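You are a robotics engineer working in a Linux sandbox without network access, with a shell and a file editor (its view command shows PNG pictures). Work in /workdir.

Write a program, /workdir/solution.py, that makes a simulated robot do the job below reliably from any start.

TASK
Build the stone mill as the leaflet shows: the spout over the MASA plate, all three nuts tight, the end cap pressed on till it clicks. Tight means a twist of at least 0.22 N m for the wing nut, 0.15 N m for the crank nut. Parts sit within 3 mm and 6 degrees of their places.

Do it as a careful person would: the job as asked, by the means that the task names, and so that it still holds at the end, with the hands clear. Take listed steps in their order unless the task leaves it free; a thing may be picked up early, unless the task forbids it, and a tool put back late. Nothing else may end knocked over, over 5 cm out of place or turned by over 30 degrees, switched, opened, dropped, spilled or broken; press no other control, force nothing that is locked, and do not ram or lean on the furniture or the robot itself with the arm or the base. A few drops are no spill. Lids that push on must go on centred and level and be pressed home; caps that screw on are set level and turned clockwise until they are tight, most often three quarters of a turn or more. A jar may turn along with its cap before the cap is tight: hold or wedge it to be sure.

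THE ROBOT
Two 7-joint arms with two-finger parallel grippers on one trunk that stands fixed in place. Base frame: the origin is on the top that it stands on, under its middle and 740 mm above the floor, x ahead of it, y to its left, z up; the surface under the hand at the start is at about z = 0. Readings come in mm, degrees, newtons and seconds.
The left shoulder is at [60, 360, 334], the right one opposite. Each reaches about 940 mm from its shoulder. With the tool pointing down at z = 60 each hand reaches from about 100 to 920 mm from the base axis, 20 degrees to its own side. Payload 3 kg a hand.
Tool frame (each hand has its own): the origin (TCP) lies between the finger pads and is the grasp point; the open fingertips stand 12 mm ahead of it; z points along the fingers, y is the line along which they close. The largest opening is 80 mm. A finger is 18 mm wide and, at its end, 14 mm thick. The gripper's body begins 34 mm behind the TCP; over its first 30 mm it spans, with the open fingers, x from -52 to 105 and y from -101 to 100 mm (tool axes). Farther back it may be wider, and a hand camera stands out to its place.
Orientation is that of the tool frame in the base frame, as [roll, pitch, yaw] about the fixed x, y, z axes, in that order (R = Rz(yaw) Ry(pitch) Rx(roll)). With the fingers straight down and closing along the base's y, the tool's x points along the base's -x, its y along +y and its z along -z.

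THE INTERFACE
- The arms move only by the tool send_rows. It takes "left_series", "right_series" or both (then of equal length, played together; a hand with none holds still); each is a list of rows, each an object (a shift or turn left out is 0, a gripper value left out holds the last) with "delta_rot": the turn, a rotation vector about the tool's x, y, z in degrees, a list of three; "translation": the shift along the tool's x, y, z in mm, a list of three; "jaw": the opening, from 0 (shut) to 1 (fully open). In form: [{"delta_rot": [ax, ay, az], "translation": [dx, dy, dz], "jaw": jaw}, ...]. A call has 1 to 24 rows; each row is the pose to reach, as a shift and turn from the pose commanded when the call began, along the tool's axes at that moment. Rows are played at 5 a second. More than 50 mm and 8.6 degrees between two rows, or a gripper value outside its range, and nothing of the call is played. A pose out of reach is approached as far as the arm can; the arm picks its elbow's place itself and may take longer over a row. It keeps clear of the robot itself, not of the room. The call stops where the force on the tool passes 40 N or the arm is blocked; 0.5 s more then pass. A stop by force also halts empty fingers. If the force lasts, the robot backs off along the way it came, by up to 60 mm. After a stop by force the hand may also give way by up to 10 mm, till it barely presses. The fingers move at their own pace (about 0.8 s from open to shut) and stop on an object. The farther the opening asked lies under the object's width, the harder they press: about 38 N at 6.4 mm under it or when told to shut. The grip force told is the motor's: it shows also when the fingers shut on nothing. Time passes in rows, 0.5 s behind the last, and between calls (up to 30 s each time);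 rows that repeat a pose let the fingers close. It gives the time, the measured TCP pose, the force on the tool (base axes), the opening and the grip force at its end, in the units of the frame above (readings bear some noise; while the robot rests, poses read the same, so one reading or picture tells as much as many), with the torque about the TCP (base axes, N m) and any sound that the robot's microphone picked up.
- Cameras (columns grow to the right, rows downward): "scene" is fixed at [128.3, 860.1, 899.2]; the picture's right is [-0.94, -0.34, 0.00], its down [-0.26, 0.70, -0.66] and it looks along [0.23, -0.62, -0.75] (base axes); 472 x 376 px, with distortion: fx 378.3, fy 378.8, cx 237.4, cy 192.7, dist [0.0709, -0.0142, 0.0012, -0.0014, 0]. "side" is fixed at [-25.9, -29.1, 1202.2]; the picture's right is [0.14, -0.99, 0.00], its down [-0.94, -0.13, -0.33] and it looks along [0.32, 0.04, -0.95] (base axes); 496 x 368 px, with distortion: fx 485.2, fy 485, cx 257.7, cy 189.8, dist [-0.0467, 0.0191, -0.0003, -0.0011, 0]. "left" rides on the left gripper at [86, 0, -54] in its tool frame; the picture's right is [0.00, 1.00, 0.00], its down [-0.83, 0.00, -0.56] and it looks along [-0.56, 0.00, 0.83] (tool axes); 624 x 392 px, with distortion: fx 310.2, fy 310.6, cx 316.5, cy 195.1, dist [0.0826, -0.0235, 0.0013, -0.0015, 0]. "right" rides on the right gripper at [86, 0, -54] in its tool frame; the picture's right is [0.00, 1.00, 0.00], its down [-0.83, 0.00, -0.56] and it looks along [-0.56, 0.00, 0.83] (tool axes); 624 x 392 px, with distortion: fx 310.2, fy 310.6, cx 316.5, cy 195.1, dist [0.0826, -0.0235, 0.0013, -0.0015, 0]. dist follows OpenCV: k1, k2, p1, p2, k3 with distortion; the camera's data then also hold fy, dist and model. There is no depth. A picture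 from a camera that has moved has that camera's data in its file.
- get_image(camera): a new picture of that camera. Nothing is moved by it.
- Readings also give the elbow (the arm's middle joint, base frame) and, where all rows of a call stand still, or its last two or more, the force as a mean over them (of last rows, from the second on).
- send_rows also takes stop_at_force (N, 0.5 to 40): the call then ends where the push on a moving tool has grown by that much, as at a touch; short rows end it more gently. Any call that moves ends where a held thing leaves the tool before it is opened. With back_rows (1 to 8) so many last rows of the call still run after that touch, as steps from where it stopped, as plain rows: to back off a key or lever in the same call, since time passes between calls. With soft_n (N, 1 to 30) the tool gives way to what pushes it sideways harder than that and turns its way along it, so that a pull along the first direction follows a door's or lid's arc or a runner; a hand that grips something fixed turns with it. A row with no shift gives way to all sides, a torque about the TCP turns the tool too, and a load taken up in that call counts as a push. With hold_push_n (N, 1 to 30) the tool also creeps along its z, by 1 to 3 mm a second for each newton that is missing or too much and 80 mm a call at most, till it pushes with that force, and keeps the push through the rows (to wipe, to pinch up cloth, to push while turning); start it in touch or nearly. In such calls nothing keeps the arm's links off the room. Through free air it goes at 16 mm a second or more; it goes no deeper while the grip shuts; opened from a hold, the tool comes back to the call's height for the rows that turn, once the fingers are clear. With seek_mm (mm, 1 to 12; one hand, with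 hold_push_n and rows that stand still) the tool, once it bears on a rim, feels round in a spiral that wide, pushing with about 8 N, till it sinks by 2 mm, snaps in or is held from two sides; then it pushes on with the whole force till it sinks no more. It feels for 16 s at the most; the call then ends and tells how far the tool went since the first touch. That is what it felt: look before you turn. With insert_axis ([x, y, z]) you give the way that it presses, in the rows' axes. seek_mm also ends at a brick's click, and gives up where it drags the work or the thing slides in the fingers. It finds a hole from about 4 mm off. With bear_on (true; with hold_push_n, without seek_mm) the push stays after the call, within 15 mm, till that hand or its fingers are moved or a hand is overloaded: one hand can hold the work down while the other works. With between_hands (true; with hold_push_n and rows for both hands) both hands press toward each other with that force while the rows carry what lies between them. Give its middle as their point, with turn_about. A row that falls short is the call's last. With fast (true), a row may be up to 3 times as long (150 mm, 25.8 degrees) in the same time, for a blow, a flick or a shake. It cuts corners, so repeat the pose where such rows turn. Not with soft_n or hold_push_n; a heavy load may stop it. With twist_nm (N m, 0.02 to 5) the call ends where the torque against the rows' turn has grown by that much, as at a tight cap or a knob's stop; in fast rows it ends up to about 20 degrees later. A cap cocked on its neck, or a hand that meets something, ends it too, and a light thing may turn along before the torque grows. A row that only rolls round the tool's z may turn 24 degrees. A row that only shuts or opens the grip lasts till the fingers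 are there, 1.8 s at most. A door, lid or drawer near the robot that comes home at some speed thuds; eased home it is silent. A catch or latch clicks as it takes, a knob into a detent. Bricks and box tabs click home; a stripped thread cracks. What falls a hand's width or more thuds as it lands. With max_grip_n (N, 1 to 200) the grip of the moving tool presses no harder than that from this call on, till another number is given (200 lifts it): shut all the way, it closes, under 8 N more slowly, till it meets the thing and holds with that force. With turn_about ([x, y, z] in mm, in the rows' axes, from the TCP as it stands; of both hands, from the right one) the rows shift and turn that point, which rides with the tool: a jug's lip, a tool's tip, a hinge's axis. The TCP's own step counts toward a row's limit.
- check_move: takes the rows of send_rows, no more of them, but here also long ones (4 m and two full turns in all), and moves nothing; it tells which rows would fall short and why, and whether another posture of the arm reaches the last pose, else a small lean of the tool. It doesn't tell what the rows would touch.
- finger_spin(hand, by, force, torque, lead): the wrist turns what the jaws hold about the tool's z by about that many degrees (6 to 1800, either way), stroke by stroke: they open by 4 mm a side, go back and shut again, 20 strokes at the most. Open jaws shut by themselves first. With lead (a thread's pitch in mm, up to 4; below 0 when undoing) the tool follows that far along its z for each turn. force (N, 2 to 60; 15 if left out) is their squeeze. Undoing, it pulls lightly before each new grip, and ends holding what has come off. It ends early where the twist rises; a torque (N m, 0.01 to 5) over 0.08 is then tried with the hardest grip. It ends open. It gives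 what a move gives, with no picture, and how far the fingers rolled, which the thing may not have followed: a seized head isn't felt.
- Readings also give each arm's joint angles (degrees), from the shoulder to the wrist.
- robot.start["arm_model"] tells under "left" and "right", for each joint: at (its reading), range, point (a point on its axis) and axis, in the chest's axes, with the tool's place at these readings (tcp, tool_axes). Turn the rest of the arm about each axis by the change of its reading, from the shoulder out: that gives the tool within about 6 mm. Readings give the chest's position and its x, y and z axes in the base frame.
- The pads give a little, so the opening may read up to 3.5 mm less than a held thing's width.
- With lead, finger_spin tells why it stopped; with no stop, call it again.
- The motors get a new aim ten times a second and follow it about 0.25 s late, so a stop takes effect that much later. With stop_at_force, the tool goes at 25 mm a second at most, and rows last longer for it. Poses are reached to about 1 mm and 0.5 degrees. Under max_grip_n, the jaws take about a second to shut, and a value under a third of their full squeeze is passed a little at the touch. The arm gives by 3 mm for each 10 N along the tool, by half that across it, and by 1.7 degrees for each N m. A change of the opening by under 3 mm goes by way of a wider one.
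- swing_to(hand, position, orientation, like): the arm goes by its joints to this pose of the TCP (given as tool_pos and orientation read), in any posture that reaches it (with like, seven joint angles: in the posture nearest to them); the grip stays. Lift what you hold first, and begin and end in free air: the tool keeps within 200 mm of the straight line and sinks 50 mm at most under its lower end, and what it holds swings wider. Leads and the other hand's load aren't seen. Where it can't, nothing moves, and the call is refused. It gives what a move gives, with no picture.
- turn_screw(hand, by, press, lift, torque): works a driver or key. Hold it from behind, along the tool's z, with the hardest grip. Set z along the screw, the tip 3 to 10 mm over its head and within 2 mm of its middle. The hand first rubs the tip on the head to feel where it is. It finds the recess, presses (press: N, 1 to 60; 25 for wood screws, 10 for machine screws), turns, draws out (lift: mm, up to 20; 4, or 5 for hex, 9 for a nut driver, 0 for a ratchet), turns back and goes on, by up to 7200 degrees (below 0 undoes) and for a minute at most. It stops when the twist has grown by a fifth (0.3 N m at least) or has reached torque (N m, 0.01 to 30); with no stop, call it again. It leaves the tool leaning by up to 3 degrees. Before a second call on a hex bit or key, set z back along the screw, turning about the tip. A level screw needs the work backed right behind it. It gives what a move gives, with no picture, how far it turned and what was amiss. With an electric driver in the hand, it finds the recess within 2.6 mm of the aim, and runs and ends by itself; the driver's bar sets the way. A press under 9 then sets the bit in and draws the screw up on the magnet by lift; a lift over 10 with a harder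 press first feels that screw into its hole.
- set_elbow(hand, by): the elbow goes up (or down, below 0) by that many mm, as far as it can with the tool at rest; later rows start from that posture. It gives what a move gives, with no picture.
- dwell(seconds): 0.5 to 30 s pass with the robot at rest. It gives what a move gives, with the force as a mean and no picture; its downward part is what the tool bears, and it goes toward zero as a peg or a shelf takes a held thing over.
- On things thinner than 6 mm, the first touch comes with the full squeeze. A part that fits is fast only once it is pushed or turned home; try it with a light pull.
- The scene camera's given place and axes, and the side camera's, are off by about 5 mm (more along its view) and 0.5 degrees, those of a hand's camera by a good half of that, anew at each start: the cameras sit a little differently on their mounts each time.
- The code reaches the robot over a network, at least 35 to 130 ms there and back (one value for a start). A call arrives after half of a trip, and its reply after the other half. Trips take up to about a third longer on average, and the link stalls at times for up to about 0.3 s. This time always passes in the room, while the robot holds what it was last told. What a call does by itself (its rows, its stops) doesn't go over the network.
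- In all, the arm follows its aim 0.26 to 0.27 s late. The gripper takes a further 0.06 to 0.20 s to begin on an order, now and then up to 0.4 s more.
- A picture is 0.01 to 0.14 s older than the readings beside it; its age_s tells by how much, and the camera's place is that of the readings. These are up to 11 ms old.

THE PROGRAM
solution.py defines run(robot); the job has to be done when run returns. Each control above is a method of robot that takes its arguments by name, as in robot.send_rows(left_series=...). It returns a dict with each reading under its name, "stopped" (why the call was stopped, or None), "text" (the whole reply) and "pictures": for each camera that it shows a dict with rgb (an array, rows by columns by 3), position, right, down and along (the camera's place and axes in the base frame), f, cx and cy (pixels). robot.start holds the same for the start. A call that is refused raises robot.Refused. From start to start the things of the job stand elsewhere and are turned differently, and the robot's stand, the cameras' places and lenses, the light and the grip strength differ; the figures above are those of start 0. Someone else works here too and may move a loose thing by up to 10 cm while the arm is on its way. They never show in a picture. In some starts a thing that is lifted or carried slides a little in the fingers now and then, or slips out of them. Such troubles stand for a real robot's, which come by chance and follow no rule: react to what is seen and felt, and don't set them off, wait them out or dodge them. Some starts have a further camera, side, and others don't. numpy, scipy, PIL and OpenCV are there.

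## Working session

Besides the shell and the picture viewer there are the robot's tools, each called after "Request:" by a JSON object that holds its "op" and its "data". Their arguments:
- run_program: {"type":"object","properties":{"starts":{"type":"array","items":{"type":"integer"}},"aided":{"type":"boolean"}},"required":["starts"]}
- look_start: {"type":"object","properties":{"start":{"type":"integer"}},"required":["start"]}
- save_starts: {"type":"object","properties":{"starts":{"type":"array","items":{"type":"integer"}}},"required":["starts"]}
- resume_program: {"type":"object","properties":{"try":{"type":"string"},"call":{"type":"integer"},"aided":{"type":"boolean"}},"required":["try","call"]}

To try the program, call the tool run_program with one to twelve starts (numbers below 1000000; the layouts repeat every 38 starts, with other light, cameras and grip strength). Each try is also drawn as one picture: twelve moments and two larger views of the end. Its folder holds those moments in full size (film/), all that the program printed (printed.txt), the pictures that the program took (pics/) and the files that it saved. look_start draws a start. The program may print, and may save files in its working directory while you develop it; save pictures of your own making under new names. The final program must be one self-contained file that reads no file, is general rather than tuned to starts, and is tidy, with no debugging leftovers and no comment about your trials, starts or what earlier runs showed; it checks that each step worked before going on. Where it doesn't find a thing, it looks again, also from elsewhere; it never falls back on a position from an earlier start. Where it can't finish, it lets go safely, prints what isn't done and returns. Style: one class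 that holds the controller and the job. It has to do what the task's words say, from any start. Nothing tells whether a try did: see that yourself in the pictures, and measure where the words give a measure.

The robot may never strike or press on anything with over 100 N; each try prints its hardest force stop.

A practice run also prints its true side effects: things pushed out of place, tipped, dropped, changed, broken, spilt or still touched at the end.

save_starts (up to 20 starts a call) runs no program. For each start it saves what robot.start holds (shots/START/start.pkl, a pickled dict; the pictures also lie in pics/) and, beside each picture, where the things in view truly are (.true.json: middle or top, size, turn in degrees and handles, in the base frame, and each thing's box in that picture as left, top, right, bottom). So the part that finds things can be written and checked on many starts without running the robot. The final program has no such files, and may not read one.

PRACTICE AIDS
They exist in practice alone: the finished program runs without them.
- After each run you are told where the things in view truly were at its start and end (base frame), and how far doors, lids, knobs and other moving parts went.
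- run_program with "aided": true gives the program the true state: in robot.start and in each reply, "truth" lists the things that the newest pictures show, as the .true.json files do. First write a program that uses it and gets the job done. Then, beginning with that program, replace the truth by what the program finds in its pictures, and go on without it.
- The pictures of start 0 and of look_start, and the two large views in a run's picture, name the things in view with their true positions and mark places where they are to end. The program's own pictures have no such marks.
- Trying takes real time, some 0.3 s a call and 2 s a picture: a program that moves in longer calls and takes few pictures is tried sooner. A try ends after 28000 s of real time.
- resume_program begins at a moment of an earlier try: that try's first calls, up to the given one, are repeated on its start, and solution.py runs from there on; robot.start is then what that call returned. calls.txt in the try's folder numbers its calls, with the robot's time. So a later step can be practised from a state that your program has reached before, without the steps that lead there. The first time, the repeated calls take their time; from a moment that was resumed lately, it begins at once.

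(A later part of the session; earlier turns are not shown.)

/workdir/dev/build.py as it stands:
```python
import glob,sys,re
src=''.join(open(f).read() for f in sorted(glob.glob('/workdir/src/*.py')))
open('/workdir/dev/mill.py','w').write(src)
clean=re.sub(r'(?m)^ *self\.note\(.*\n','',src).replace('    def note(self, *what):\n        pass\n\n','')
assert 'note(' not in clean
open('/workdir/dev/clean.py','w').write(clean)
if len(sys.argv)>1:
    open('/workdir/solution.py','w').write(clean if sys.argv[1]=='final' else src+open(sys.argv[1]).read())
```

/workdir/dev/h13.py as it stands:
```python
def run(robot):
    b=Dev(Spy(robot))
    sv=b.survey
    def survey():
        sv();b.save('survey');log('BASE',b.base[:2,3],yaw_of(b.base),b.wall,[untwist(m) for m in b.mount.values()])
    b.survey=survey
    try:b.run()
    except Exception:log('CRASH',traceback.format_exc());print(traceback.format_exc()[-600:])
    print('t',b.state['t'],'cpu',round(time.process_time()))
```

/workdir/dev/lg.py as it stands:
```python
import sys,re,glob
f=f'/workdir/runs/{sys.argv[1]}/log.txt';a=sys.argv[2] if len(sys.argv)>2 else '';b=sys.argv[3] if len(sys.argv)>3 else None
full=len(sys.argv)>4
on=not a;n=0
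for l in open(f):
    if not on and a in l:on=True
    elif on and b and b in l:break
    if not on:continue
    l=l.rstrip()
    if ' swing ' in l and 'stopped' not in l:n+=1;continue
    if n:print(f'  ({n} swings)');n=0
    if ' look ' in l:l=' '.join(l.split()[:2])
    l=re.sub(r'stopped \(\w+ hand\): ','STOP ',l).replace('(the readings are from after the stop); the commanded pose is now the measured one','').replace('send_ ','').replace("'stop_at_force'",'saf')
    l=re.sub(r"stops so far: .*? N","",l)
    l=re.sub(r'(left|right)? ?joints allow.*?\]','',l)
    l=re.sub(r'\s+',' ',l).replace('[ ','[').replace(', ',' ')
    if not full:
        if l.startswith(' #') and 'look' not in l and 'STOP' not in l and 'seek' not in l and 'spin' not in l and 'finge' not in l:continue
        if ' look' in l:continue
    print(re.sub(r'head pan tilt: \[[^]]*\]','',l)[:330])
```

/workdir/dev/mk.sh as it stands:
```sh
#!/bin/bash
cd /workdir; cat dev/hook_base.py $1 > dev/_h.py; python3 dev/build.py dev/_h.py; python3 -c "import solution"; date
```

```bash
cd /workdir; python3 dev/lg.py 036_start59 "PART second wing nut" "zzz" | cut -c1-220 | grep -v stroke
```

```text
PART second wing nut
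  (2 swings)
  (1 swings)
  (2 swings)
 attitude [(np.float64(0.07) 0) (np.float64(0.04) 97) (np.float64(0.1) 51) (np.float64(0.33) 180)]
INSPECT second wing nut True 0.39 (array([497.3 260. ]) np.float64(-146.2))
 plan second wing nut left False 4.77 [0.27 1.55 4.99 -35.08 -158.25 -5.63]
  (3 swings)
 confirm [-0.35 -0.28 -0.0 0.0 -0.0 -0.42] 0.33
 confirm [0.11 -0.02 -0.03 0.0 -0.0 0.08] 0.31
 grasp [-0.49 1.78 -0.54 0.75 -0.0 -1.68] 0.46 16.6
  (4 swings)
 slid [0.04 -0.02 0.07 0.03 -0.01 -0.03] 0.36 0.46
  (2 swings)
  (1 swings)
  (6 swings)
 attitude [(np.float64(0.1) 0) (np.float64(0.06) 97) (np.float64(0.1) 51) (np.float64(0.36) 180)]
INSPECT second wing nut True 0.4 (array([411.3 204.9]) np.float64(-152.0))
 plan second wing nut left True 1.1 [-0.0 0.0 4.31 173.87 0.0 -46.59]
  (1 swings)
 confirm [0.36 0.41 -0.0 0.0 0.0 -0.03] 0.3
 confirm [-0.12 -0.26 -0.09 0.0 0.0 0.04] 0.52
 grasp [1.33 -0.11 -0.32 -0.01 -0.13 -0.2] 0.58 15.8
  (6 swings)
 slid [-0.02 0.02 -0.03 -0.01 0.03 0.0] 0.52 0.58
  (3 swings)
  (1 swings)
  (4 swings)
 attitude [(np.float64(0.39) 0) (np.float64(0.07) 97) (np.float64(0.15) 51) (np.float64(0.11) 180)]
INSPECT second wing nut True 0.59 (array([334.4 219.6]) np.float64(30.0))
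 plan second wing nut right True 2.99 [0.0 0.0 15.5 0.0 -0.0 0.0]
  (7 swings)
 confirm [0.99 0.64 0.0 -0.0 0.0 -0.01] 0.56
 confirm [0.11 0.11 -0.07 0.0 0.0 -0.14] 0.37
 grasp [-0.01 0.11 0.11 0.01 -0.04 -0.04] 0.59 14.4
CHECKPOINT trouble1 679
 TROUBLE the second wing nut slipped out of the fingers
  (6 swings)
  (1 swings)
  (4 swings)
 attitude [(np.float64(0.37) 0) (np.float64(0.06) 97) (np.float64(0.15) 51) (np.float64(0.11) 180)]
INSPECT second wing nut True 0.6 (array([334.5 220. ]) np.float64(30.0))
 plan second wing nut right True 3.02 [0.0 0.0 15.5 0.0 -0.0 180.0]
  (9 swings)
 confirm [2.53 0.56 -0.0 -0.0 0.0 -0.2] 0.57
 confirm [0.06 0.28 -0.31 -0.0 0.0 0.16] 0.41
 grasp [-0.23 -0.32 0.12 -0.04 0.14 0.12] 0.53 14.5
  (7 swings)
 slid [0.01 0.01 0.03 -0.02 0.02 -0.02] 0.53 0.53
 drift [0.36 0.23 0.03 -0.01 -0.01 -0.0] 0.66
 mate [0.0 -0.01 4.0 0.0 -0.0 6.46]
 slid [-0.01 0.01 -0.01 -0.02 0.0 -0.01] 0.53 0.53
 drift [0.38 -0.11 0.05 -0.02 -0.01 -0.0] 0.64
 mate [-0.02 0.02 4.0 -0.0 -0.0 5.61]
 felt 0 1.03 [0.0 0.0 0.0] [-1.2 0.2 -0.2]
 felt 0 -1.07 [0.0 0.0 0.0] [-1.5 -1.4 2.3]
 seated at [0.06 -112.03 158.93 0.25 -0.24 179.87]
 drift [0.37 0.98 -0.13 0.01 -0.0 0.0] 0.75
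 nut lies at [0.16 -111.87 150.68 0.28 -0.05 128.18] [np.float64(0.33469082183829246) np.float64(0.16072113638733457) np.float64(0.09753322229416794)]
CHECKPOINT second wing nut 755
```

```bash
cd /workdir; dev/mk.sh dev/h13.py; rm -rf dev/src_bak_037; cp -r src dev/src_bak_037
```

```text
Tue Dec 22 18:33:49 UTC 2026
```

Request:
{"op": "run_program", "data": {"starts": [70,72,74,75,76,77,78,79,80,90,97,100]}}

```text
start 70: the program ran to its end; ended at 240 s after 127 calls; force stops 0; side effects: sm trough is still touched; picture: runs/037_start70/film.png
truly, at the start (base frame, mm): masa trough middle [218.0, 406.0, 12.0], turned 177.0 degrees; bed stone middle [597.0, 379.0, 15.0], turned -90.0 degrees; mill spindle middle [237.0, 76.0, 6.0], turned 91.0 degrees; runner stone middle [490.0, -202.0, 22.0], turned -92.0 degrees; feed worm middle [625.0, -213.0, 25.0], turned -31.0 degrees; corn hopper middle [344.0, -186.0, 27.0], turned -102.0 degrees; mill bridge middle [557.0, -301.0, 6.0], turned -1.0 degrees; bearing bush middle [469.0, -103.0, 11.0], turned -100.0 degrees; mill crank middle [116.0, -119.0, 37.0], turned -43.0 degrees; crank grip middle [410.0, 268.0, 28.0], turned 162.0 degrees; wing nut middle [455.0, 269.0, 11.0], turned 89.0 degrees; wing nut middle [163.0, 155.0, 11.0], turned -175.0 degrees; crank nut middle [351.0, -323.0, 8.0], turned -150.0 degrees; end cap middle [480.0, 446.0, 8.0], turned 153.0 degrees; stone mill leaflet middle [639.0, 80.0, 133.0], turned -90.0 degrees; narrow divider middle [415.0, -426.0, 48.0], turned 0.0 degrees
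truly, at the end (base frame, mm): masa trough middle [333.0, -851.0, 460.0], turned 56.0 degrees; bed stone middle [597.0, 379.0, 15.0], turned -90.0 degrees; mill spindle middle [385.0, 430.0, 6.0], turned -120.0 degrees; runner stone middle [490.0, -202.0, 22.0], turned -92.0 degrees; feed worm middle [625.0, -213.0, 25.0], turned -31.0 degrees; corn hopper middle [344.0, -186.0, 27.0], turned -102.0 degrees; mill bridge middle [557.0, -301.0, 6.0], turned -1.0 degrees; bearing bush middle [469.0, -103.0, 11.0], turned -100.0 degrees; mill crank middle [116.0, -119.0, 37.0], turned -43.0 degrees; crank grip middle [410.0, 268.0, 28.0], turned 162.0 degrees; wing nut middle [455.0, 269.0, 11.0], turned 89.0 degrees; wing nut middle [163.0, 155.0, 11.0], turned -175.0 degrees; crank nut middle [351.0, -323.0, 8.0], turned -150.0 degrees; end cap middle [480.0, 446.0, 8.0], turned 153.0 degrees
223s the trough has slid too far in the fingers
228s there is no place to put the trough down
230s there is no place to put the trough down
231s there is no place to put the trough down
231s there is no place to put the trough down
Giving up: there is no place to put the trough down.
Not done: trough, bed stone, spindle, runner stone, feed worm, hopper, bridge, bush, first wing nut, second wing nut, crank, crank nut, grip, end cap
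t 239.4 cpu 61

start 72: the program ran to its end; ended at 1635 s after 820 calls; force stops 3, the hardest at 40 N; side effects: none; picture: runs/037_start72/film.png
truly, at the start (base frame, mm): masa trough middle [290.0, 382.0, 12.0], turned -84.0 degrees; bed stone middle [599.0, 509.0, 15.0], turned 134.0 degrees; mill spindle middle [252.0, -11.0, 6.0], turned 88.0 degrees; runner stone middle [468.0, -211.0, 22.0], turned -77.0 degrees; feed worm middle [502.0, -55.0, 25.0], turned 171.0 degrees; corn hopper middle [253.0, -294.0, 27.0], turned -82.0 degrees; mill bridge middle [579.0, -348.0, 6.0], turned -4.0 degrees; bearing bush middle [200.0, -107.0, 11.0], turned -22.0 degrees; mill crank middle [146.0, -79.0, 37.0], turned 100.0 degrees; crank grip middle [258.0, 545.0, 28.0], turned 4.0 degrees; wing nut middle [430.0, 252.0, 11.0], turned 170.0 degrees; wing nut middle [505.0, 163.0, 11.0], turned -175.0 degrees; crank nut middle [296.0, -96.0, 8.0], turned 39.0 degrees; end cap middle [519.0, 330.0, 8.0], turned -102.0 degrees; stone mill leaflet middle [639.0, 80.0, 133.0], turned -90.0 degrees; narrow divider middle [415.0, -426.0, 48.0], turned 0.0 degrees
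truly, at the end (base frame, mm): masa trough middle [371.0, 79.0, 30.0], turned -90.0 degrees; bed stone middle [385.0, 79.0, 37.0], turned 90.0 degrees; mill spindle middle [385.0, 80.0, 99.0], turned -10.0 degrees; runner stone middle [385.0, 81.0, 74.0], turned -99.0 degrees; feed worm middle [385.0, 81.0, 91.0], turned -99.0 degrees; corn hopper middle [385.0, 80.0, 107.0], turned -97.0 degrees; mill bridge middle [385.0, 81.0, 146.0], turned 90.0 degrees; bearing bush middle [384.0, 81.0, 151.0], turned -153.0 degrees; mill crank middle [374.0, -143.0, 37.0], turned -180.0 degrees; crank grip middle [258.0, 545.0, 28.0], turned 4.0 degrees; wing nut middle [385.0, 192.0, 162.0], turned 142.0 degrees; wing nut middle [385.0, -32.0, 162.0], turned -37.0 degrees; crank nut middle [296.0, -96.0, 8.0], turned 39.0 degrees; end cap middle [519.0, 330.0, 8.0], turned -102.0 degrees
208s the bed stone is not where it was
906s the second wing nut slipped out of the fingers
1171s the crank would not go down
1304s the crank would not go down
1421s the crank would not go down
1475s the crank slipped out of the fingers
1612s the crank would not go down
Giving up: the crank would not go down.
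Not done: crank, crank nut, grip, end cap
t 1635.4 cpu 181

start 74: the program ran to its end; ended at 1451 s after 768 calls; force stops 0; side effects: none; picture: runs/037_start74/film.png
truly, at the start (base frame, mm): masa trough middle [194.0, 648.0, 12.0], turned 175.0 degrees; bed stone middle [470.0, 615.0, 15.0], turned -92.0 degrees; mill spindle middle [269.0, 363.0, 6.0], turned 91.0 degrees; runner stone middle [511.0, 102.0, 22.0], turned -97.0 degrees; feed worm middle [178.0, 174.0, 25.0], turned -77.0 degrees; corn hopper middle [289.0, 44.0, 27.0], turned -102.0 degrees; mill bridge middle [575.0, -51.0, 6.0], turned 172.0 degrees; bearing bush middle [367.0, 191.0, 11.0], turned -116.0 degrees; mill crank middle [187.0, 263.0, 37.0], turned -178.0 degrees; crank grip middle [445.0, 811.0, 28.0], turned -153.0 degrees; wing nut middle [161.0, 428.0, 11.0], turned -52.0 degrees; wing nut middle [656.0, 741.0, 11.0], turned 84.0 degrees; crank nut middle [276.0, 176.0, 8.0], turned -140.0 degrees; end cap middle [324.0, 541.0, 8.0], turned -131.0 degrees; stone mill leaflet middle [639.0, 380.0, 133.0], turned -90.0 degrees; narrow divider middle [415.0, -126.0, 48.0], turned 0.0 degrees
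truly, at the end (base frame, mm): masa trough middle [371.0, 380.0, 30.0], turned -90.0 degrees; bed stone middle [385.0, 380.0, 37.0], turned 180.0 degrees; mill spindle middle [385.0, 379.0, 99.0], turned -171.0 degrees; runner stone middle [385.0, 380.0, 74.0], turned 9.0 degrees; feed worm middle [385.0, 379.0, 91.0], turned 8.0 degrees; corn hopper middle [386.0, 379.0, 107.0], turned -44.0 degrees; mill bridge middle [385.0, 379.0, 146.0], turned -90.0 degrees; bearing bush middle [385.0, 379.0, 151.0], turned 38.0 degrees; mill crank middle [392.0, 341.0, 200.0], turned -81.0 degrees; crank grip middle [398.0, 305.0, 199.0], turned 158.0 degrees; wing nut middle [385.0, 492.0, 162.0], turned 167.0 degrees; wing nut middle [385.0, 268.0, 162.0], turned 5.0 degrees; crank nut middle [385.0, 378.0, 190.0], turned 73.0 degrees; end cap middle [398.0, 304.0, 236.0], turned 146.0 degrees
truly, parts that move: pink mailer right inner wall turns from 90 (shut) to 0 (open) degrees: -0 at the start, -0 to -0 on the way, -0 at the end
184s the spindle is not where it was
254s the spindle has slid too far in the fingers
The mill is built.
t 1450.8 cpu 216

start 75: the program ran to its end; ended at 1292 s after 699 calls; force stops 0; side effects: none; picture: runs/037_start75/film.png
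truly, at the start (base frame, mm): masa trough middle [166.0, 156.0, 12.0], turned -63.0 degrees; bed stone middle [555.0, 177.0, 15.0], turned -61.0 degrees; mill spindle middle [268.0, -107.0, 6.0], turned 92.0 degrees; runner stone middle [492.0, -399.0, 22.0], turned -92.0 degrees; feed worm middle [217.0, -262.0, 25.0], turned -164.0 degrees; corn hopper middle [314.0, -360.0, 27.0], turned -177.0 degrees; mill bridge middle [633.0, -554.0, 6.0], turned -72.0 degrees; bearing bush middle [190.0, -349.0, 11.0], turned 142.0 degrees; mill crank middle [506.0, -167.0, 37.0], turned -84.0 degrees; crank grip middle [390.0, 347.0, 28.0], turned 15.0 degrees; wing nut middle [128.0, -60.0, 11.0], turned 104.0 degrees; wing nut middle [177.0, -78.0, 11.0], turned 24.0 degrees; crank nut middle [158.0, -138.0, 8.0], turned -139.0 degrees; end cap middle [325.0, 320.0, 8.0], turned -42.0 degrees; narrow divider middle [415.0, -626.0, 48.0], turned 0.0 degrees; stone mill leaflet middle [639.0, -120.0, 133.0], turned -90.0 degrees
truly, at the end (base frame, mm): masa trough middle [371.0, -120.0, 30.0], turned -90.0 degrees; bed stone middle [386.0, -120.0, 37.0], turned 180.0 degrees; mill spindle middle [385.0, -120.0, 99.0], turned 4.0 degrees; runner stone middle [385.0, -120.0, 74.0], turned 7.0 degrees; feed worm middle [385.0, -120.0, 91.0], turned 94.0 degrees; corn hopper middle [385.0, -120.0, 107.0], turned -151.0 degrees; mill bridge middle [385.0, -120.0, 146.0], turned -90.0 degrees; bearing bush middle [385.0, -120.0, 151.0], turned 139.0 degrees; mill crank middle [389.0, -158.0, 200.0], turned -85.0 degrees; crank grip middle [393.0, -195.0, 199.0], turned -40.0 degrees; wing nut middle [385.0, -8.0, 162.0], turned 67.0 degrees; wing nut middle [385.0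, -232.0, 162.0], turned -8.0 degrees; crank nut middle [385.0, -121.0, 190.0], turned 161.0 degrees; end cap middle [393.0, -196.0, 236.0], turned -37.0 degrees; steaming rack middle [355.0, -805.0, 29.0], turned -90.0 degrees
truly, parts that move: pink mailer right inner wall turns from 90 (shut) to 0 (open) degrees: -0 at the start, -0 to -0 on the way, -0 at the end
253s the bed stone is not where it was
The mill is built.
t 1292.5 cpu 126

start 76: the program ran to its end; ended at 1321 s after 715 calls; force stops 0; side effects: none; picture: runs/037_start76/film.png
truly, at the start (base frame, mm): masa trough middle [291.0, 456.0, 12.0], turned 93.0 degrees; bed stone middle [532.0, 442.0, 15.0], turned 131.0 degrees; mill spindle middle [250.0, 106.0, 6.0], turned 103.0 degrees; runner stone middle [470.0, -247.0, 22.0], turned -100.0 degrees; feed worm middle [693.0, -181.0, 25.0], turned -89.0 degrees; corn hopper middle [259.0, -252.0, 27.0], turned 144.0 degrees; mill bridge middle [590.0, -360.0, 6.0], turned -178.0 degrees; bearing bush middle [149.0, 203.0, 11.0], turned -142.0 degrees; mill crank middle [272.0, -91.0, 37.0], turned 146.0 degrees; crank grip middle [265.0, 251.0, 28.0], turned -81.0 degrees; wing nut middle [179.0, 20.0, 11.0], turned -134.0 degrees; wing nut middle [505.0, 181.0, 11.0], turned 79.0 degrees; crank nut middle [150.0, -97.0, 8.0], turned -125.0 degrees; end cap middle [310.0, 282.0, 8.0], turned 92.0 degrees; stone mill leaflet middle [633.0, 89.0, 133.0], turned -91.0 degrees; narrow divider middle [415.0, -426.0, 48.0], turned 0.0 degrees
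truly, at the end (base frame, mm): masa trough middle [371.0, 80.0, 30.0], turned -90.0 degrees; bed stone middle [386.0, 80.0, 37.0], turned 90.0 degrees; mill spindle middle [385.0, 79.0, 99.0], turned -175.0 degrees; runner stone middle [385.0, 80.0, 74.0], turned 9.0 degrees; feed worm middle [385.0, 80.0, 91.0], turned 97.0 degrees; corn hopper middle [385.0, 80.0, 107.0], turned 130.0 degrees; mill bridge middle [385.0, 80.0, 146.0], turned -90.0 degrees; bearing bush middle [385.0, 79.0, 151.0], turned -25.0 degrees; mill crank middle [389.0, 42.0, 200.0], turned -84.0 degrees; crank grip middle [393.0, 4.0, 199.0], turned -100.0 degrees; wing nut middle [385.0, -32.0, 162.0], turned -98.0 degrees; wing nut middle [385.0, 192.0, 162.0], turned -25.0 degrees; crank nut middle [385.0, 79.0, 190.0], turned 158.0 degrees; end cap middle [393.0, 4.0, 236.0], turned 7.0 degrees
342s the runner stone slipped out of the fingers
The mill is built.
t 1321.3 cpu 164

start 77: the program ran to its end; ended at 1371 s after 727 calls; force stops 1, the hardest at 40 N; side effects: none; picture: runs/037_start77/film.png
truly, at the start (base frame, mm): masa trough middle [271.0, 383.0, 12.0], turned 66.0 degrees; bed stone middle [554.0, 335.0, 15.0], turned 154.0 degrees; mill spindle middle [210.0, 45.0, 6.0], turned 95.0 degrees; runner stone middle [450.0, -271.0, 22.0], turned -108.0 degrees; feed worm middle [400.0, 226.0, 25.0], turned -128.0 degrees; corn hopper middle [293.0, -200.0, 27.0], turned 174.0 degrees; mill bridge middle [568.0, -404.0, 6.0], turned 85.0 degrees; bearing bush middle [119.0, -163.0, 11.0], turned -79.0 degrees; mill crank middle [197.0, -157.0, 37.0], turned -87.0 degrees; crank grip middle [423.0, 402.0, 28.0], turned -129.0 degrees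; wing nut middle [137.0, 46.0, 11.0], turned 134.0 degrees; wing nut middle [279.0, 220.0, 11.0], turned -118.0 degrees; crank nut middle [123.0, -8.0, 8.0], turned -14.0 degrees; end cap middle [189.0, 197.0, 8.0], turned -177.0 degrees; stone mill leaflet middle [589.0, 26.0, 133.0], turned -90.0 degrees; narrow divider middle [365.0, -476.0, 48.0], turned 0.0 degrees
truly, at the end (base frame, mm): masa trough middle [321.0, 31.0, 30.0], turned -90.0 degrees; bed stone middle [336.0, 31.0, 37.0], turned 90.0 degrees; mill spindle middle [335.0, 30.0, 99.0], turned -1.0 degrees; runner stone middle [335.0, 30.0, 74.0], turned 2.0 degrees; feed worm middle [335.0, 30.0, 91.0], turned 179.0 degrees; corn hopper middle [335.0, 30.0, 107.0], turned -178.0 degrees; mill bridge middle [334.0, 30.0, 146.0], turned 90.0 degrees; bearing bush middle [335.0, 30.0, 151.0], turned -73.0 degrees; mill crank middle [335.0, -8.0, 200.0], turned -90.0 degrees; crank grip middle [334.0, -45.0, 200.0], turned 164.0 degrees; wing nut middle [335.0, 142.0, 162.0], turned 18.0 degrees; wing nut middle [335.0, -82.0, 162.0], turned -57.0 degrees; crank nut middle [335.0, 29.0, 190.0], turned -19.0 degrees; end cap middle [335.0, -46.0, 236.0], turned 168.0 degrees
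351s the runner stone is not where it was
The mill is built.
t 1370.5 cpu 125

start 78: the program ran to its end; ended at 1452 s after 781 calls; force stops 0; side effects: none; picture: runs/037_start78/film.png
truly, at the start (base frame, mm): masa trough middle [265.0, 335.0, 12.0], turned -1.0 degrees; bed stone middle [516.0, 325.0, 15.0], turned 168.0 degrees; mill spindle middle [194.0, 64.0, 6.0], turned 82.0 degrees; runner stone middle [455.0, -240.0, 22.0], turned -90.0 degrees; feed worm middle [327.0, -205.0, 25.0], turned -122.0 degrees; corn hopper middle [271.0, -332.0, 27.0], turned 4.0 degrees; mill bridge middle [513.0, -371.0, 6.0], turned 16.0 degrees; bearing bush middle [91.0, -35.0, 11.0], turned -104.0 degrees; mill crank middle [107.0, -133.0, 37.0], turned -36.0 degrees; crank grip middle [478.0, 425.0, 28.0], turned -61.0 degrees; wing nut middle [81.0, 101.0, 11.0], turned -43.0 degrees; wing nut middle [451.0, 163.0, 11.0], turned 12.0 degrees; crank nut middle [242.0, -232.0, 8.0], turned 8.0 degrees; end cap middle [418.0, 409.0, 8.0], turned 128.0 degrees; stone mill leaflet middle [589.0, 30.0, 133.0], turned -90.0 degrees
truly, at the end (base frame, mm): masa trough middle [321.0, 30.0, 30.0], turned -90.0 degrees; bed stone middle [335.0, 31.0, 37.0], turned 180.0 degrees; mill spindle middle [335.0, 30.0, 99.0], turned 4.0 degrees; runner stone middle [335.0, 30.0, 74.0], turned 8.0 degrees; feed worm middle [335.0, 30.0, 91.0], turned -174.0 degrees; corn hopper middle [335.0, 30.0, 107.0], turned 45.0 degrees; mill bridge middle [334.0, 30.0, 146.0], turned 90.0 degrees; bearing bush middle [335.0, 30.0, 151.0], turned -136.0 degrees; mill crank middle [338.0, -8.0, 200.0], turned -86.0 degrees; crank grip middle [341.0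, -45.0, 199.0], turned -116.0 degrees; wing nut middle [335.0, -82.0, 162.0], turned -9.0 degrees; wing nut middle [335.0, 142.0, 162.0], turned 109.0 degrees; crank nut middle [335.0, 29.0, 190.0], turned -59.0 degrees; end cap middle [341.0, -46.0, 236.0], turned 58.0 degrees
281s the bed stone is not where it was
692s the fingers missed the first wing nut
727s the first wing nut slipped out of the fingers
The mill is built.
t 1451.9 cpu 140

start 79: the program ran to its end; ended at 462 s after 222 calls; force stops 0; side effects: none; picture: runs/037_start79/film.png
truly, at the start (base frame, mm): masa trough middle [187.0, 648.0, 12.0], turned -32.0 degrees; bed stone middle [516.0, 682.0, 15.0], turned 118.0 degrees; mill spindle middle [263.0, 374.0, 6.0], turned 89.0 degrees; runner stone middle [504.0, 96.0, 22.0], turned -81.0 degrees; feed worm middle [209.0, 289.0, 25.0], turned 152.0 degrees; corn hopper middle [152.0, -16.0, 27.0], turned 144.0 degrees; mill bridge middle [505.0, -47.0, 6.0], turned 174.0 degrees; bearing bush middle [350.0, 95.0, 11.0], turned 111.0 degrees; mill crank middle [241.0, 204.0, 37.0], turned 90.0 degrees; crank grip middle [510.0, 841.0, 28.0], turned -151.0 degrees; wing nut middle [415.0, 842.0, 11.0], turned -63.0 degrees; wing nut middle [505.0, 394.0, 11.0], turned -121.0 degrees; crank nut middle [171.0, 215.0, 8.0], turned 69.0 degrees; end cap middle [632.0, 661.0, 8.0], turned -40.0 degrees; stone mill leaflet middle [639.0, 380.0, 133.0], turned -90.0 degrees; narrow divider middle [415.0, -126.0, 48.0], turned 0.0 degrees
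truly, at the end (base frame, mm): masa trough middle [371.0, 380.0, 30.0], turned -89.0 degrees; bed stone middle [386.0, 379.0, 37.0], turned 90.0 degrees; mill spindle middle [280.0, 301.0, 6.0], turned 178.0 degrees; runner stone middle [504.0, 96.0, 22.0], turned -81.0 degrees; feed worm middle [412.0, 180.0, 25.0], turned 135.0 degrees; corn hopper middle [152.0, -16.0, 27.0], turned 144.0 degrees; mill bridge middle [505.0, -47.0, 6.0], turned 174.0 degrees; bearing bush middle [350.0, 95.0, 11.0], turned 111.0 degrees; mill crank middle [251.0, 48.0, 37.0], turned 150.0 degrees; crank grip middle [510.0, 841.0, 28.0], turned -151.0 degrees; wing nut middle [415.0, 842.0, 11.0], turned -63.0 degrees; wing nut middle [505.0, 394.0, 11.0], turned -121.0 degrees; crank nut middle [258.0, -71.0, 8.0], turned 159.0 degrees; end cap middle [632.0, 661.0, 8.0], turned -40.0 degrees
truly, parts that move: pink mailer right inner wall turns from 90 (shut) to 0 (open) degrees: -0 at the start, -0 to -0 on the way, -0 at the end
178s the spindle is not where it was
345s no hand can take hold of the spindle
398s no hand can take hold of the spindle
449s no hand can take hold of the spindle
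451s no hand can take hold of the spindle
Giving up: no hand can take hold of the spindle.
Not done: spindle, runner stone, feed worm, hopper, bridge, bush, first wing nut, second wing nut, crank, crank nut, grip, end cap
t 461.7 cpu 152

start 80: the program ran to its end; ended at 1447 s after 778 calls; force stops 0; side effects: none; picture: runs/037_start80/film.png
truly, at the start (base frame, mm): masa trough middle [341.0, 384.0, 12.0], turned -92.0 degrees; bed stone middle [603.0, 454.0, 15.0], turned -42.0 degrees; mill spindle middle [231.0, 25.0, 6.0], turned 100.0 degrees; runner stone middle [493.0, -194.0, 22.0], turned -86.0 degrees; feed worm middle [263.0, -314.0, 25.0], turned -30.0 degrees; corn hopper middle [344.0, -169.0, 27.0], turned 5.0 degrees; mill bridge middle [529.0, -341.0, 6.0], turned -13.0 degrees; bearing bush middle [654.0, -178.0, 11.0], turned 146.0 degrees; mill crank middle [153.0, -249.0, 37.0], turned 38.0 degrees; crank grip middle [354.0, 233.0, 28.0], turned 52.0 degrees; wing nut middle [120.0, 160.0, 11.0], turned 170.0 degrees; wing nut middle [328.0, 540.0, 11.0], turned 98.0 degrees; crank nut middle [134.0, -114.0, 8.0], turned 66.0 degrees; end cap middle [196.0, 372.0, 8.0], turned -116.0 degrees; stone mill leaflet middle [631.0, 87.0, 133.0], turned -91.0 degrees; narrow divider middle [415.0, -426.0, 48.0], turned 0.0 degrees
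truly, at the end (base frame, mm): masa trough middle [370.0, 79.0, 30.0], turned -89.0 degrees; bed stone middle [386.0, 80.0, 37.0], turned -90.0 degrees; mill spindle middle [385.0, 80.0, 99.0], turned -176.0 degrees; runner stone middle [385.0, 80.0, 74.0], turned 9.0 degrees; feed worm middle [385.0, 80.0, 91.0], turned -83.0 degrees; corn hopper middle [384.0, 80.0, 107.0], turned 18.0 degrees; mill bridge middle [385.0, 81.0, 146.0], turned 90.0 degrees; bearing bush middle [385.0, 80.0, 151.0], turned 123.0 degrees; mill crank middle [388.0, 42.0, 200.0], turned -85.0 degrees; crank grip middle [390.0, 5.0, 200.0], turned 25.0 degrees; wing nut middle [385.0, -32.0, 162.0], turned 172.0 degrees; wing nut middle [385.0, 192.0, 162.0], turned -72.0 degrees; crank nut middle [385.0, 79.0, 190.0], turned 120.0 degrees; end cap middle [391.0, 5.0, 236.0], turned -141.0 degrees
truly, parts that move: pink mailer right inner wall turns from 90 (shut) to 0 (open) degrees: -0 at the start, -0 to -0 on the way, -0 at the end; pink mailer right wall top turns from 90 (shut) to 0 (open) degrees: -0 at the start, -0 to -0 on the way, -0 at the end
537s the bush is not where it was
616s the first wing nut slipped out of the fingers
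1040s the crank nut slipped out of the fingers
The mill is built.
t 1446.5 cpu 142

start 90: the program ran to its end; ended at 1243 s after 659 calls; force stops 0; side effects: none; picture: runs/037_start90/film.png
truly, at the start (base frame, mm): masa trough middle [330.0, 358.0, 12.0], turned -35.0 degrees; bed stone middle [614.0, 405.0, 15.0], turned -102.0 degrees; mill spindle middle [206.0, -6.0, 6.0], turned 94.0 degrees; runner stone middle [385.0, -259.0, 22.0], turned -103.0 degrees; feed worm middle [513.0, -37.0, 25.0], turned -3.0 degrees; corn hopper middle [206.0, -447.0, 27.0], turned -94.0 degrees; mill bridge middle [549.0, -401.0, 6.0], turned -170.0 degrees; bearing bush middle [626.0, -301.0, 11.0], turned -161.0 degrees; mill crank middle [287.0, 193.0, 37.0], turned -20.0 degrees; crank grip middle [382.0, 164.0, 28.0], turned 165.0 degrees; wing nut middle [527.0, 262.0, 11.0], turned -10.0 degrees; wing nut middle [635.0, 303.0, 11.0], turned 17.0 degrees; crank nut middle [272.0, -295.0, 8.0], turned -131.0 degrees; end cap middle [487.0, 203.0, 8.0], turned -125.0 degrees; narrow divider middle [415.0, -526.0, 48.0], turned 0.0 degrees; stone mill leaflet middle [639.0, -20.0, 133.0], turned -90.0 degrees
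truly, at the end (base frame, mm): masa trough middle [371.0, -20.0, 30.0], turned -90.0 degrees; bed stone middle [385.0, -20.0, 37.0], turned 0.0 degrees; mill spindle middle [385.0, -21.0, 99.0], turned 3.0 degrees; runner stone middle [385.0, -20.0, 74.0], turned -83.0 degrees; feed worm middle [385.0, -20.0, 91.0], turned 95.0 degrees; corn hopper middle [384.0, -21.0, 107.0], turned -64.0 degrees; mill bridge middle [384.0, -20.0, 146.0], turned -90.0 degrees; bearing bush middle [384.0, -21.0, 151.0], turned -143.0 degrees; mill crank middle [386.0, -59.0, 200.0], turned -88.0 degrees; crank grip middle [387.0, -95.0, 199.0], turned 122.0 degrees; wing nut middle [385.0, -132.0, 162.0], turned 7.0 degrees; wing nut middle [385.0, 92.0, 162.0], turned -99.0 degrees; crank nut middle [384.0, -22.0, 190.0], turned 65.0 degrees; end cap middle [387.0, -97.0, 236.0], turned -154.0 degrees
truly, parts that move: pink mailer right lid wing turns from 90 (shut) to 0 (open) degrees: 0 at the start, 0 to 0 on the way, 0 at the end
210s the bed stone is not where it was
The mill is built.
t 1243.2 cpu 118

start 97: the program ran to its end; ended at 1487 s after 832 calls; force stops 0; side effects: none; picture: runs/037_start97/film.png
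truly, at the start (base frame, mm): masa trough middle [279.0, 289.0, 12.0], turned -92.0 degrees; bed stone middle [595.0, 394.0, 15.0], turned -153.0 degrees; mill spindle middle [239.0, 45.0, 6.0], turned 95.0 degrees; runner stone middle [517.0, -290.0, 22.0], turned -90.0 degrees; feed worm middle [587.0, -480.0, 25.0], turned 16.0 degrees; corn hopper middle [313.0, -354.0, 27.0], turned -69.0 degrees; mill bridge middle [582.0, -391.0, 6.0], turned -177.0 degrees; bearing bush middle [288.0, -224.0, 11.0], turned 10.0 degrees; mill crank middle [147.0, 101.0, 37.0], turned 78.0 degrees; crank grip middle [446.0, 360.0, 28.0], turned 91.0 degrees; wing nut middle [481.0, 269.0, 11.0], turned -49.0 degrees; wing nut middle [396.0, 141.0, 11.0], turned 173.0 degrees; crank nut middle [125.0, -151.0, 8.0], turned -110.0 degrees; end cap middle [555.0, 285.0, 8.0], turned 42.0 degrees; narrow divider middle [415.0, -526.0, 48.0], turned 0.0 degrees; stone mill leaflet middle [607.0, -5.0, 133.0], turned -85.0 degrees
truly, at the end (base frame, mm): masa trough middle [371.0, -19.0, 30.0], turned -90.0 degrees; bed stone middle [385.0, -20.0, 37.0], turned 180.0 degrees; mill spindle middle [385.0, -21.0, 99.0], turned 3.0 degrees; runner stone middle [385.0, -20.0, 74.0], turned 8.0 degrees; feed worm middle [386.0, -20.0, 91.0], turned -84.0 degrees; corn hopper middle [385.0, -21.0, 107.0], turned -27.0 degrees; mill bridge middle [386.0, -20.0, 146.0], turned -90.0 degrees; bearing bush middle [386.0, -21.0, 151.0], turned 34.0 degrees; mill crank middle [387.0, -59.0, 200.0], turned -87.0 degrees; crank grip middle [390.0, -96.0, 199.0], turned -133.0 degrees; wing nut middle [385.0, 92.0, 162.0], turned -174.0 degrees; wing nut middle [385.0, -132.0, 162.0],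 turned 53.0 degrees; crank nut middle [385.0, -22.0, 190.0], turned 24.0 degrees; end cap middle [390.0, -97.0, 236.0], turned -10.0 degrees
truly, parts that move: pink mailer right lid wing turns from 90 (shut) to 0 (open) degrees: 0 at the start, 0 to 0 on the way, 0 at the end
163s the spindle slipped out of the fingers
777s the second wing nut is not where it was
871s the second wing nut is not where it was
1321s the grip slipped out of the fingers
The mill is built.
t 1487.3 cpu 148

start 100: the program ran to its end; ended at 1348 s after 710 calls; force stops 0; side effects: none; picture: runs/037_start100/film.png
truly, at the start (base frame, mm): masa trough middle [257.0, 319.0, 12.0], turned 51.0 degrees; bed stone middle [615.0, 322.0, 15.0], turned -109.0 degrees; mill spindle middle [250.0, 12.0, 6.0], turned 90.0 degrees; runner stone middle [499.0, -292.0, 22.0], turned -91.0 degrees; feed worm middle [311.0, -193.0, 25.0], turned -83.0 degrees; corn hopper middle [368.0, -288.0, 27.0], turned 4.0 degrees; mill bridge middle [628.0, -458.0, 6.0], turned -93.0 degrees; bearing bush middle [328.0, -406.0, 11.0], turned 117.0 degrees; mill crank middle [191.0, 118.0, 37.0], turned 121.0 degrees; crank grip middle [497.0, 475.0, 28.0], turned 62.0 degrees; wing nut middle [286.0, 64.0, 11.0], turned -100.0 degrees; wing nut middle [494.0, 4.0, 11.0], turned 180.0 degrees; crank nut middle [261.0, -352.0, 8.0], turned -27.0 degrees; end cap middle [341.0, 168.0, 8.0], turned -12.0 degrees; narrow divider middle [415.0, -526.0, 48.0], turned 0.0 degrees; stone mill leaflet middle [634.0, -10.0, 133.0], turned -89.0 degrees
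truly, at the end (base frame, mm): masa trough middle [371.0, -20.0, 30.0], turned -90.0 degrees; bed stone middle [385.0, -19.0, 37.0], turned 180.0 degrees; mill spindle middle [385.0, -21.0, 99.0], turned 2.0 degrees; runner stone middle [386.0, -20.0, 74.0], turned -84.0 degrees; feed worm middle [386.0, -20.0, 91.0], turned -86.0 degrees; corn hopper middle [385.0, -20.0, 107.0], turned 30.0 degrees; mill bridge middle [385.0, -20.0, 146.0], turned 90.0 degrees; bearing bush middle [386.0, -21.0, 151.0], turned -48.0 degrees; mill crank middle [387.0, -59.0, 200.0], turned -87.0 degrees; crank grip middle [389.0, -96.0, 199.0], turned -43.0 degrees; wing nut middle [385.0, -132.0, 162.0], turned 82.0 degrees; wing nut middle [385.0, 92.0, 162.0], turned -1.0 degrees; crank nut middle [386.0, -22.0, 190.0], turned -65.0 degrees; end cap middle [389.0, -97.0, 236.0], turned -39.0 degrees
truly, parts that move: pink mailer right lid wing turns from 90 (shut) to 0 (open) degrees: 0 at the start, 0 to 0 on the way, 0 at the end
The mill is built.
t 1347.7 cpu 208
```

```bash
cd /workdir; python3 dev/lg.py 037_start70 "PART trough" "zzz" full | cut -c1-260
```

```text
PART trough
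 plan trough right True 6.94 [78.1 -0.0 19.85 -15.69 -15.69 -89.0]
 #100 191.1 r n1 [0. 0. 0.][0. 0. 0.] -> [262.8 -793.7 468.1] [-179.9 0.2 123.8] F[0.3 1.3 -0.3] M[-0.01 0.02 0.02] o27.1 g0.0
  (7 swings)
#108 look
 confirm [-1.44 -1.08 -0.0 0.0 0.0 -1.45] 0.52
 #109 208.7 r n12 [15.5 -0.5 50.3][0.5 0.1 1.4] {saf: 6} -> [210.0 313.0 27.3] [-180.0 19.9 -4.8] F[0.0 -0.1 0.4] M[-0.02 0.01 -0.02] o27.1 g0.2
#110 look
 confirm [0.02 0.0 0.05 0.0 0.0 -0.14] 0.2
 #111 210.4 r n4 [2.2 -0.1 6.5][0.1 -0.1 0.1] {saf: 5} -> [209.4 312.9 20.6] [-180.0 19.9 -4.8] F[-1.1 0.3 0.3] M[0.02 0.01 0.01] o27.1 g0.0
 #112 211.7 r n1 [0. 0. 0.][0. 0. 0.] -> [209.6 312.9 20.6] [-179.9 19.9 -4.6] F[-0.5 0.3 -0.5] M[0.03 -0.14 0.07] o2.9 g43.9
#113 look
 grasp [1.27 -0.25 -0.02 -0.3 -0.09 -0.41] 0.5 2.9
 #114 213.7 r n6 [-20.5 -0. -56.4][0. -0. 0.] -> [211.0 312.1 79.2] [179.3 19.4 -5.1] F[0.9 -0.9 -6.7] M[-0.34 -0.27 -0.04] o2.7 g44.6
  (6 swings)
#121 look
 slid [0.95 0.04 0.3 0.22 39.95 -0.02] 0.47 0.5
CHECKPOINT trouble1 121
 TROUBLE the trough has slid too far in the fingers
 #122 227.9 r n17 [-27.8 0.3 -76.3][0.1 0. -0. ] {saf: 20} -> [463.6 79.8 270.3] [180.0 20.0 90.0] F[0.6 -0.9 -2.2] M[-0.03 -0.15 -0.01] o2.7 g44.1
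CHECKPOINT trouble2 122
 TROUBLE there is no place to put the trough down
 #123 229.5 r n1 [0.9 -0.1 -0.5][-0.1 0. -0. ] {saf: 20} -> [463.7 79.8 270.0] [180.0 20.0 90.0] F[0.0 0.4 -2.7] M[-0.02 -0.15 -0.01] o2.7 g44.3
CHECKPOINT trouble3 123
 TROUBLE there is no place to put the trough down
 #124 231.0 r n1 [0. 0.1 -0. ][0. 0. 0.] {saf: 20} -> [463.9 79.7 271.4] [180.0 20.0 90.0] F[0.8 -0.3 -1.2] M[0.03 -0.15 0.02] o2.7 g43.5
CHECKPOINT trouble4 124
 TROUBLE there is no place to put the trough down
CHECKPOINT trouble5 124
 TROUBLE there is no place to put the trough down
```

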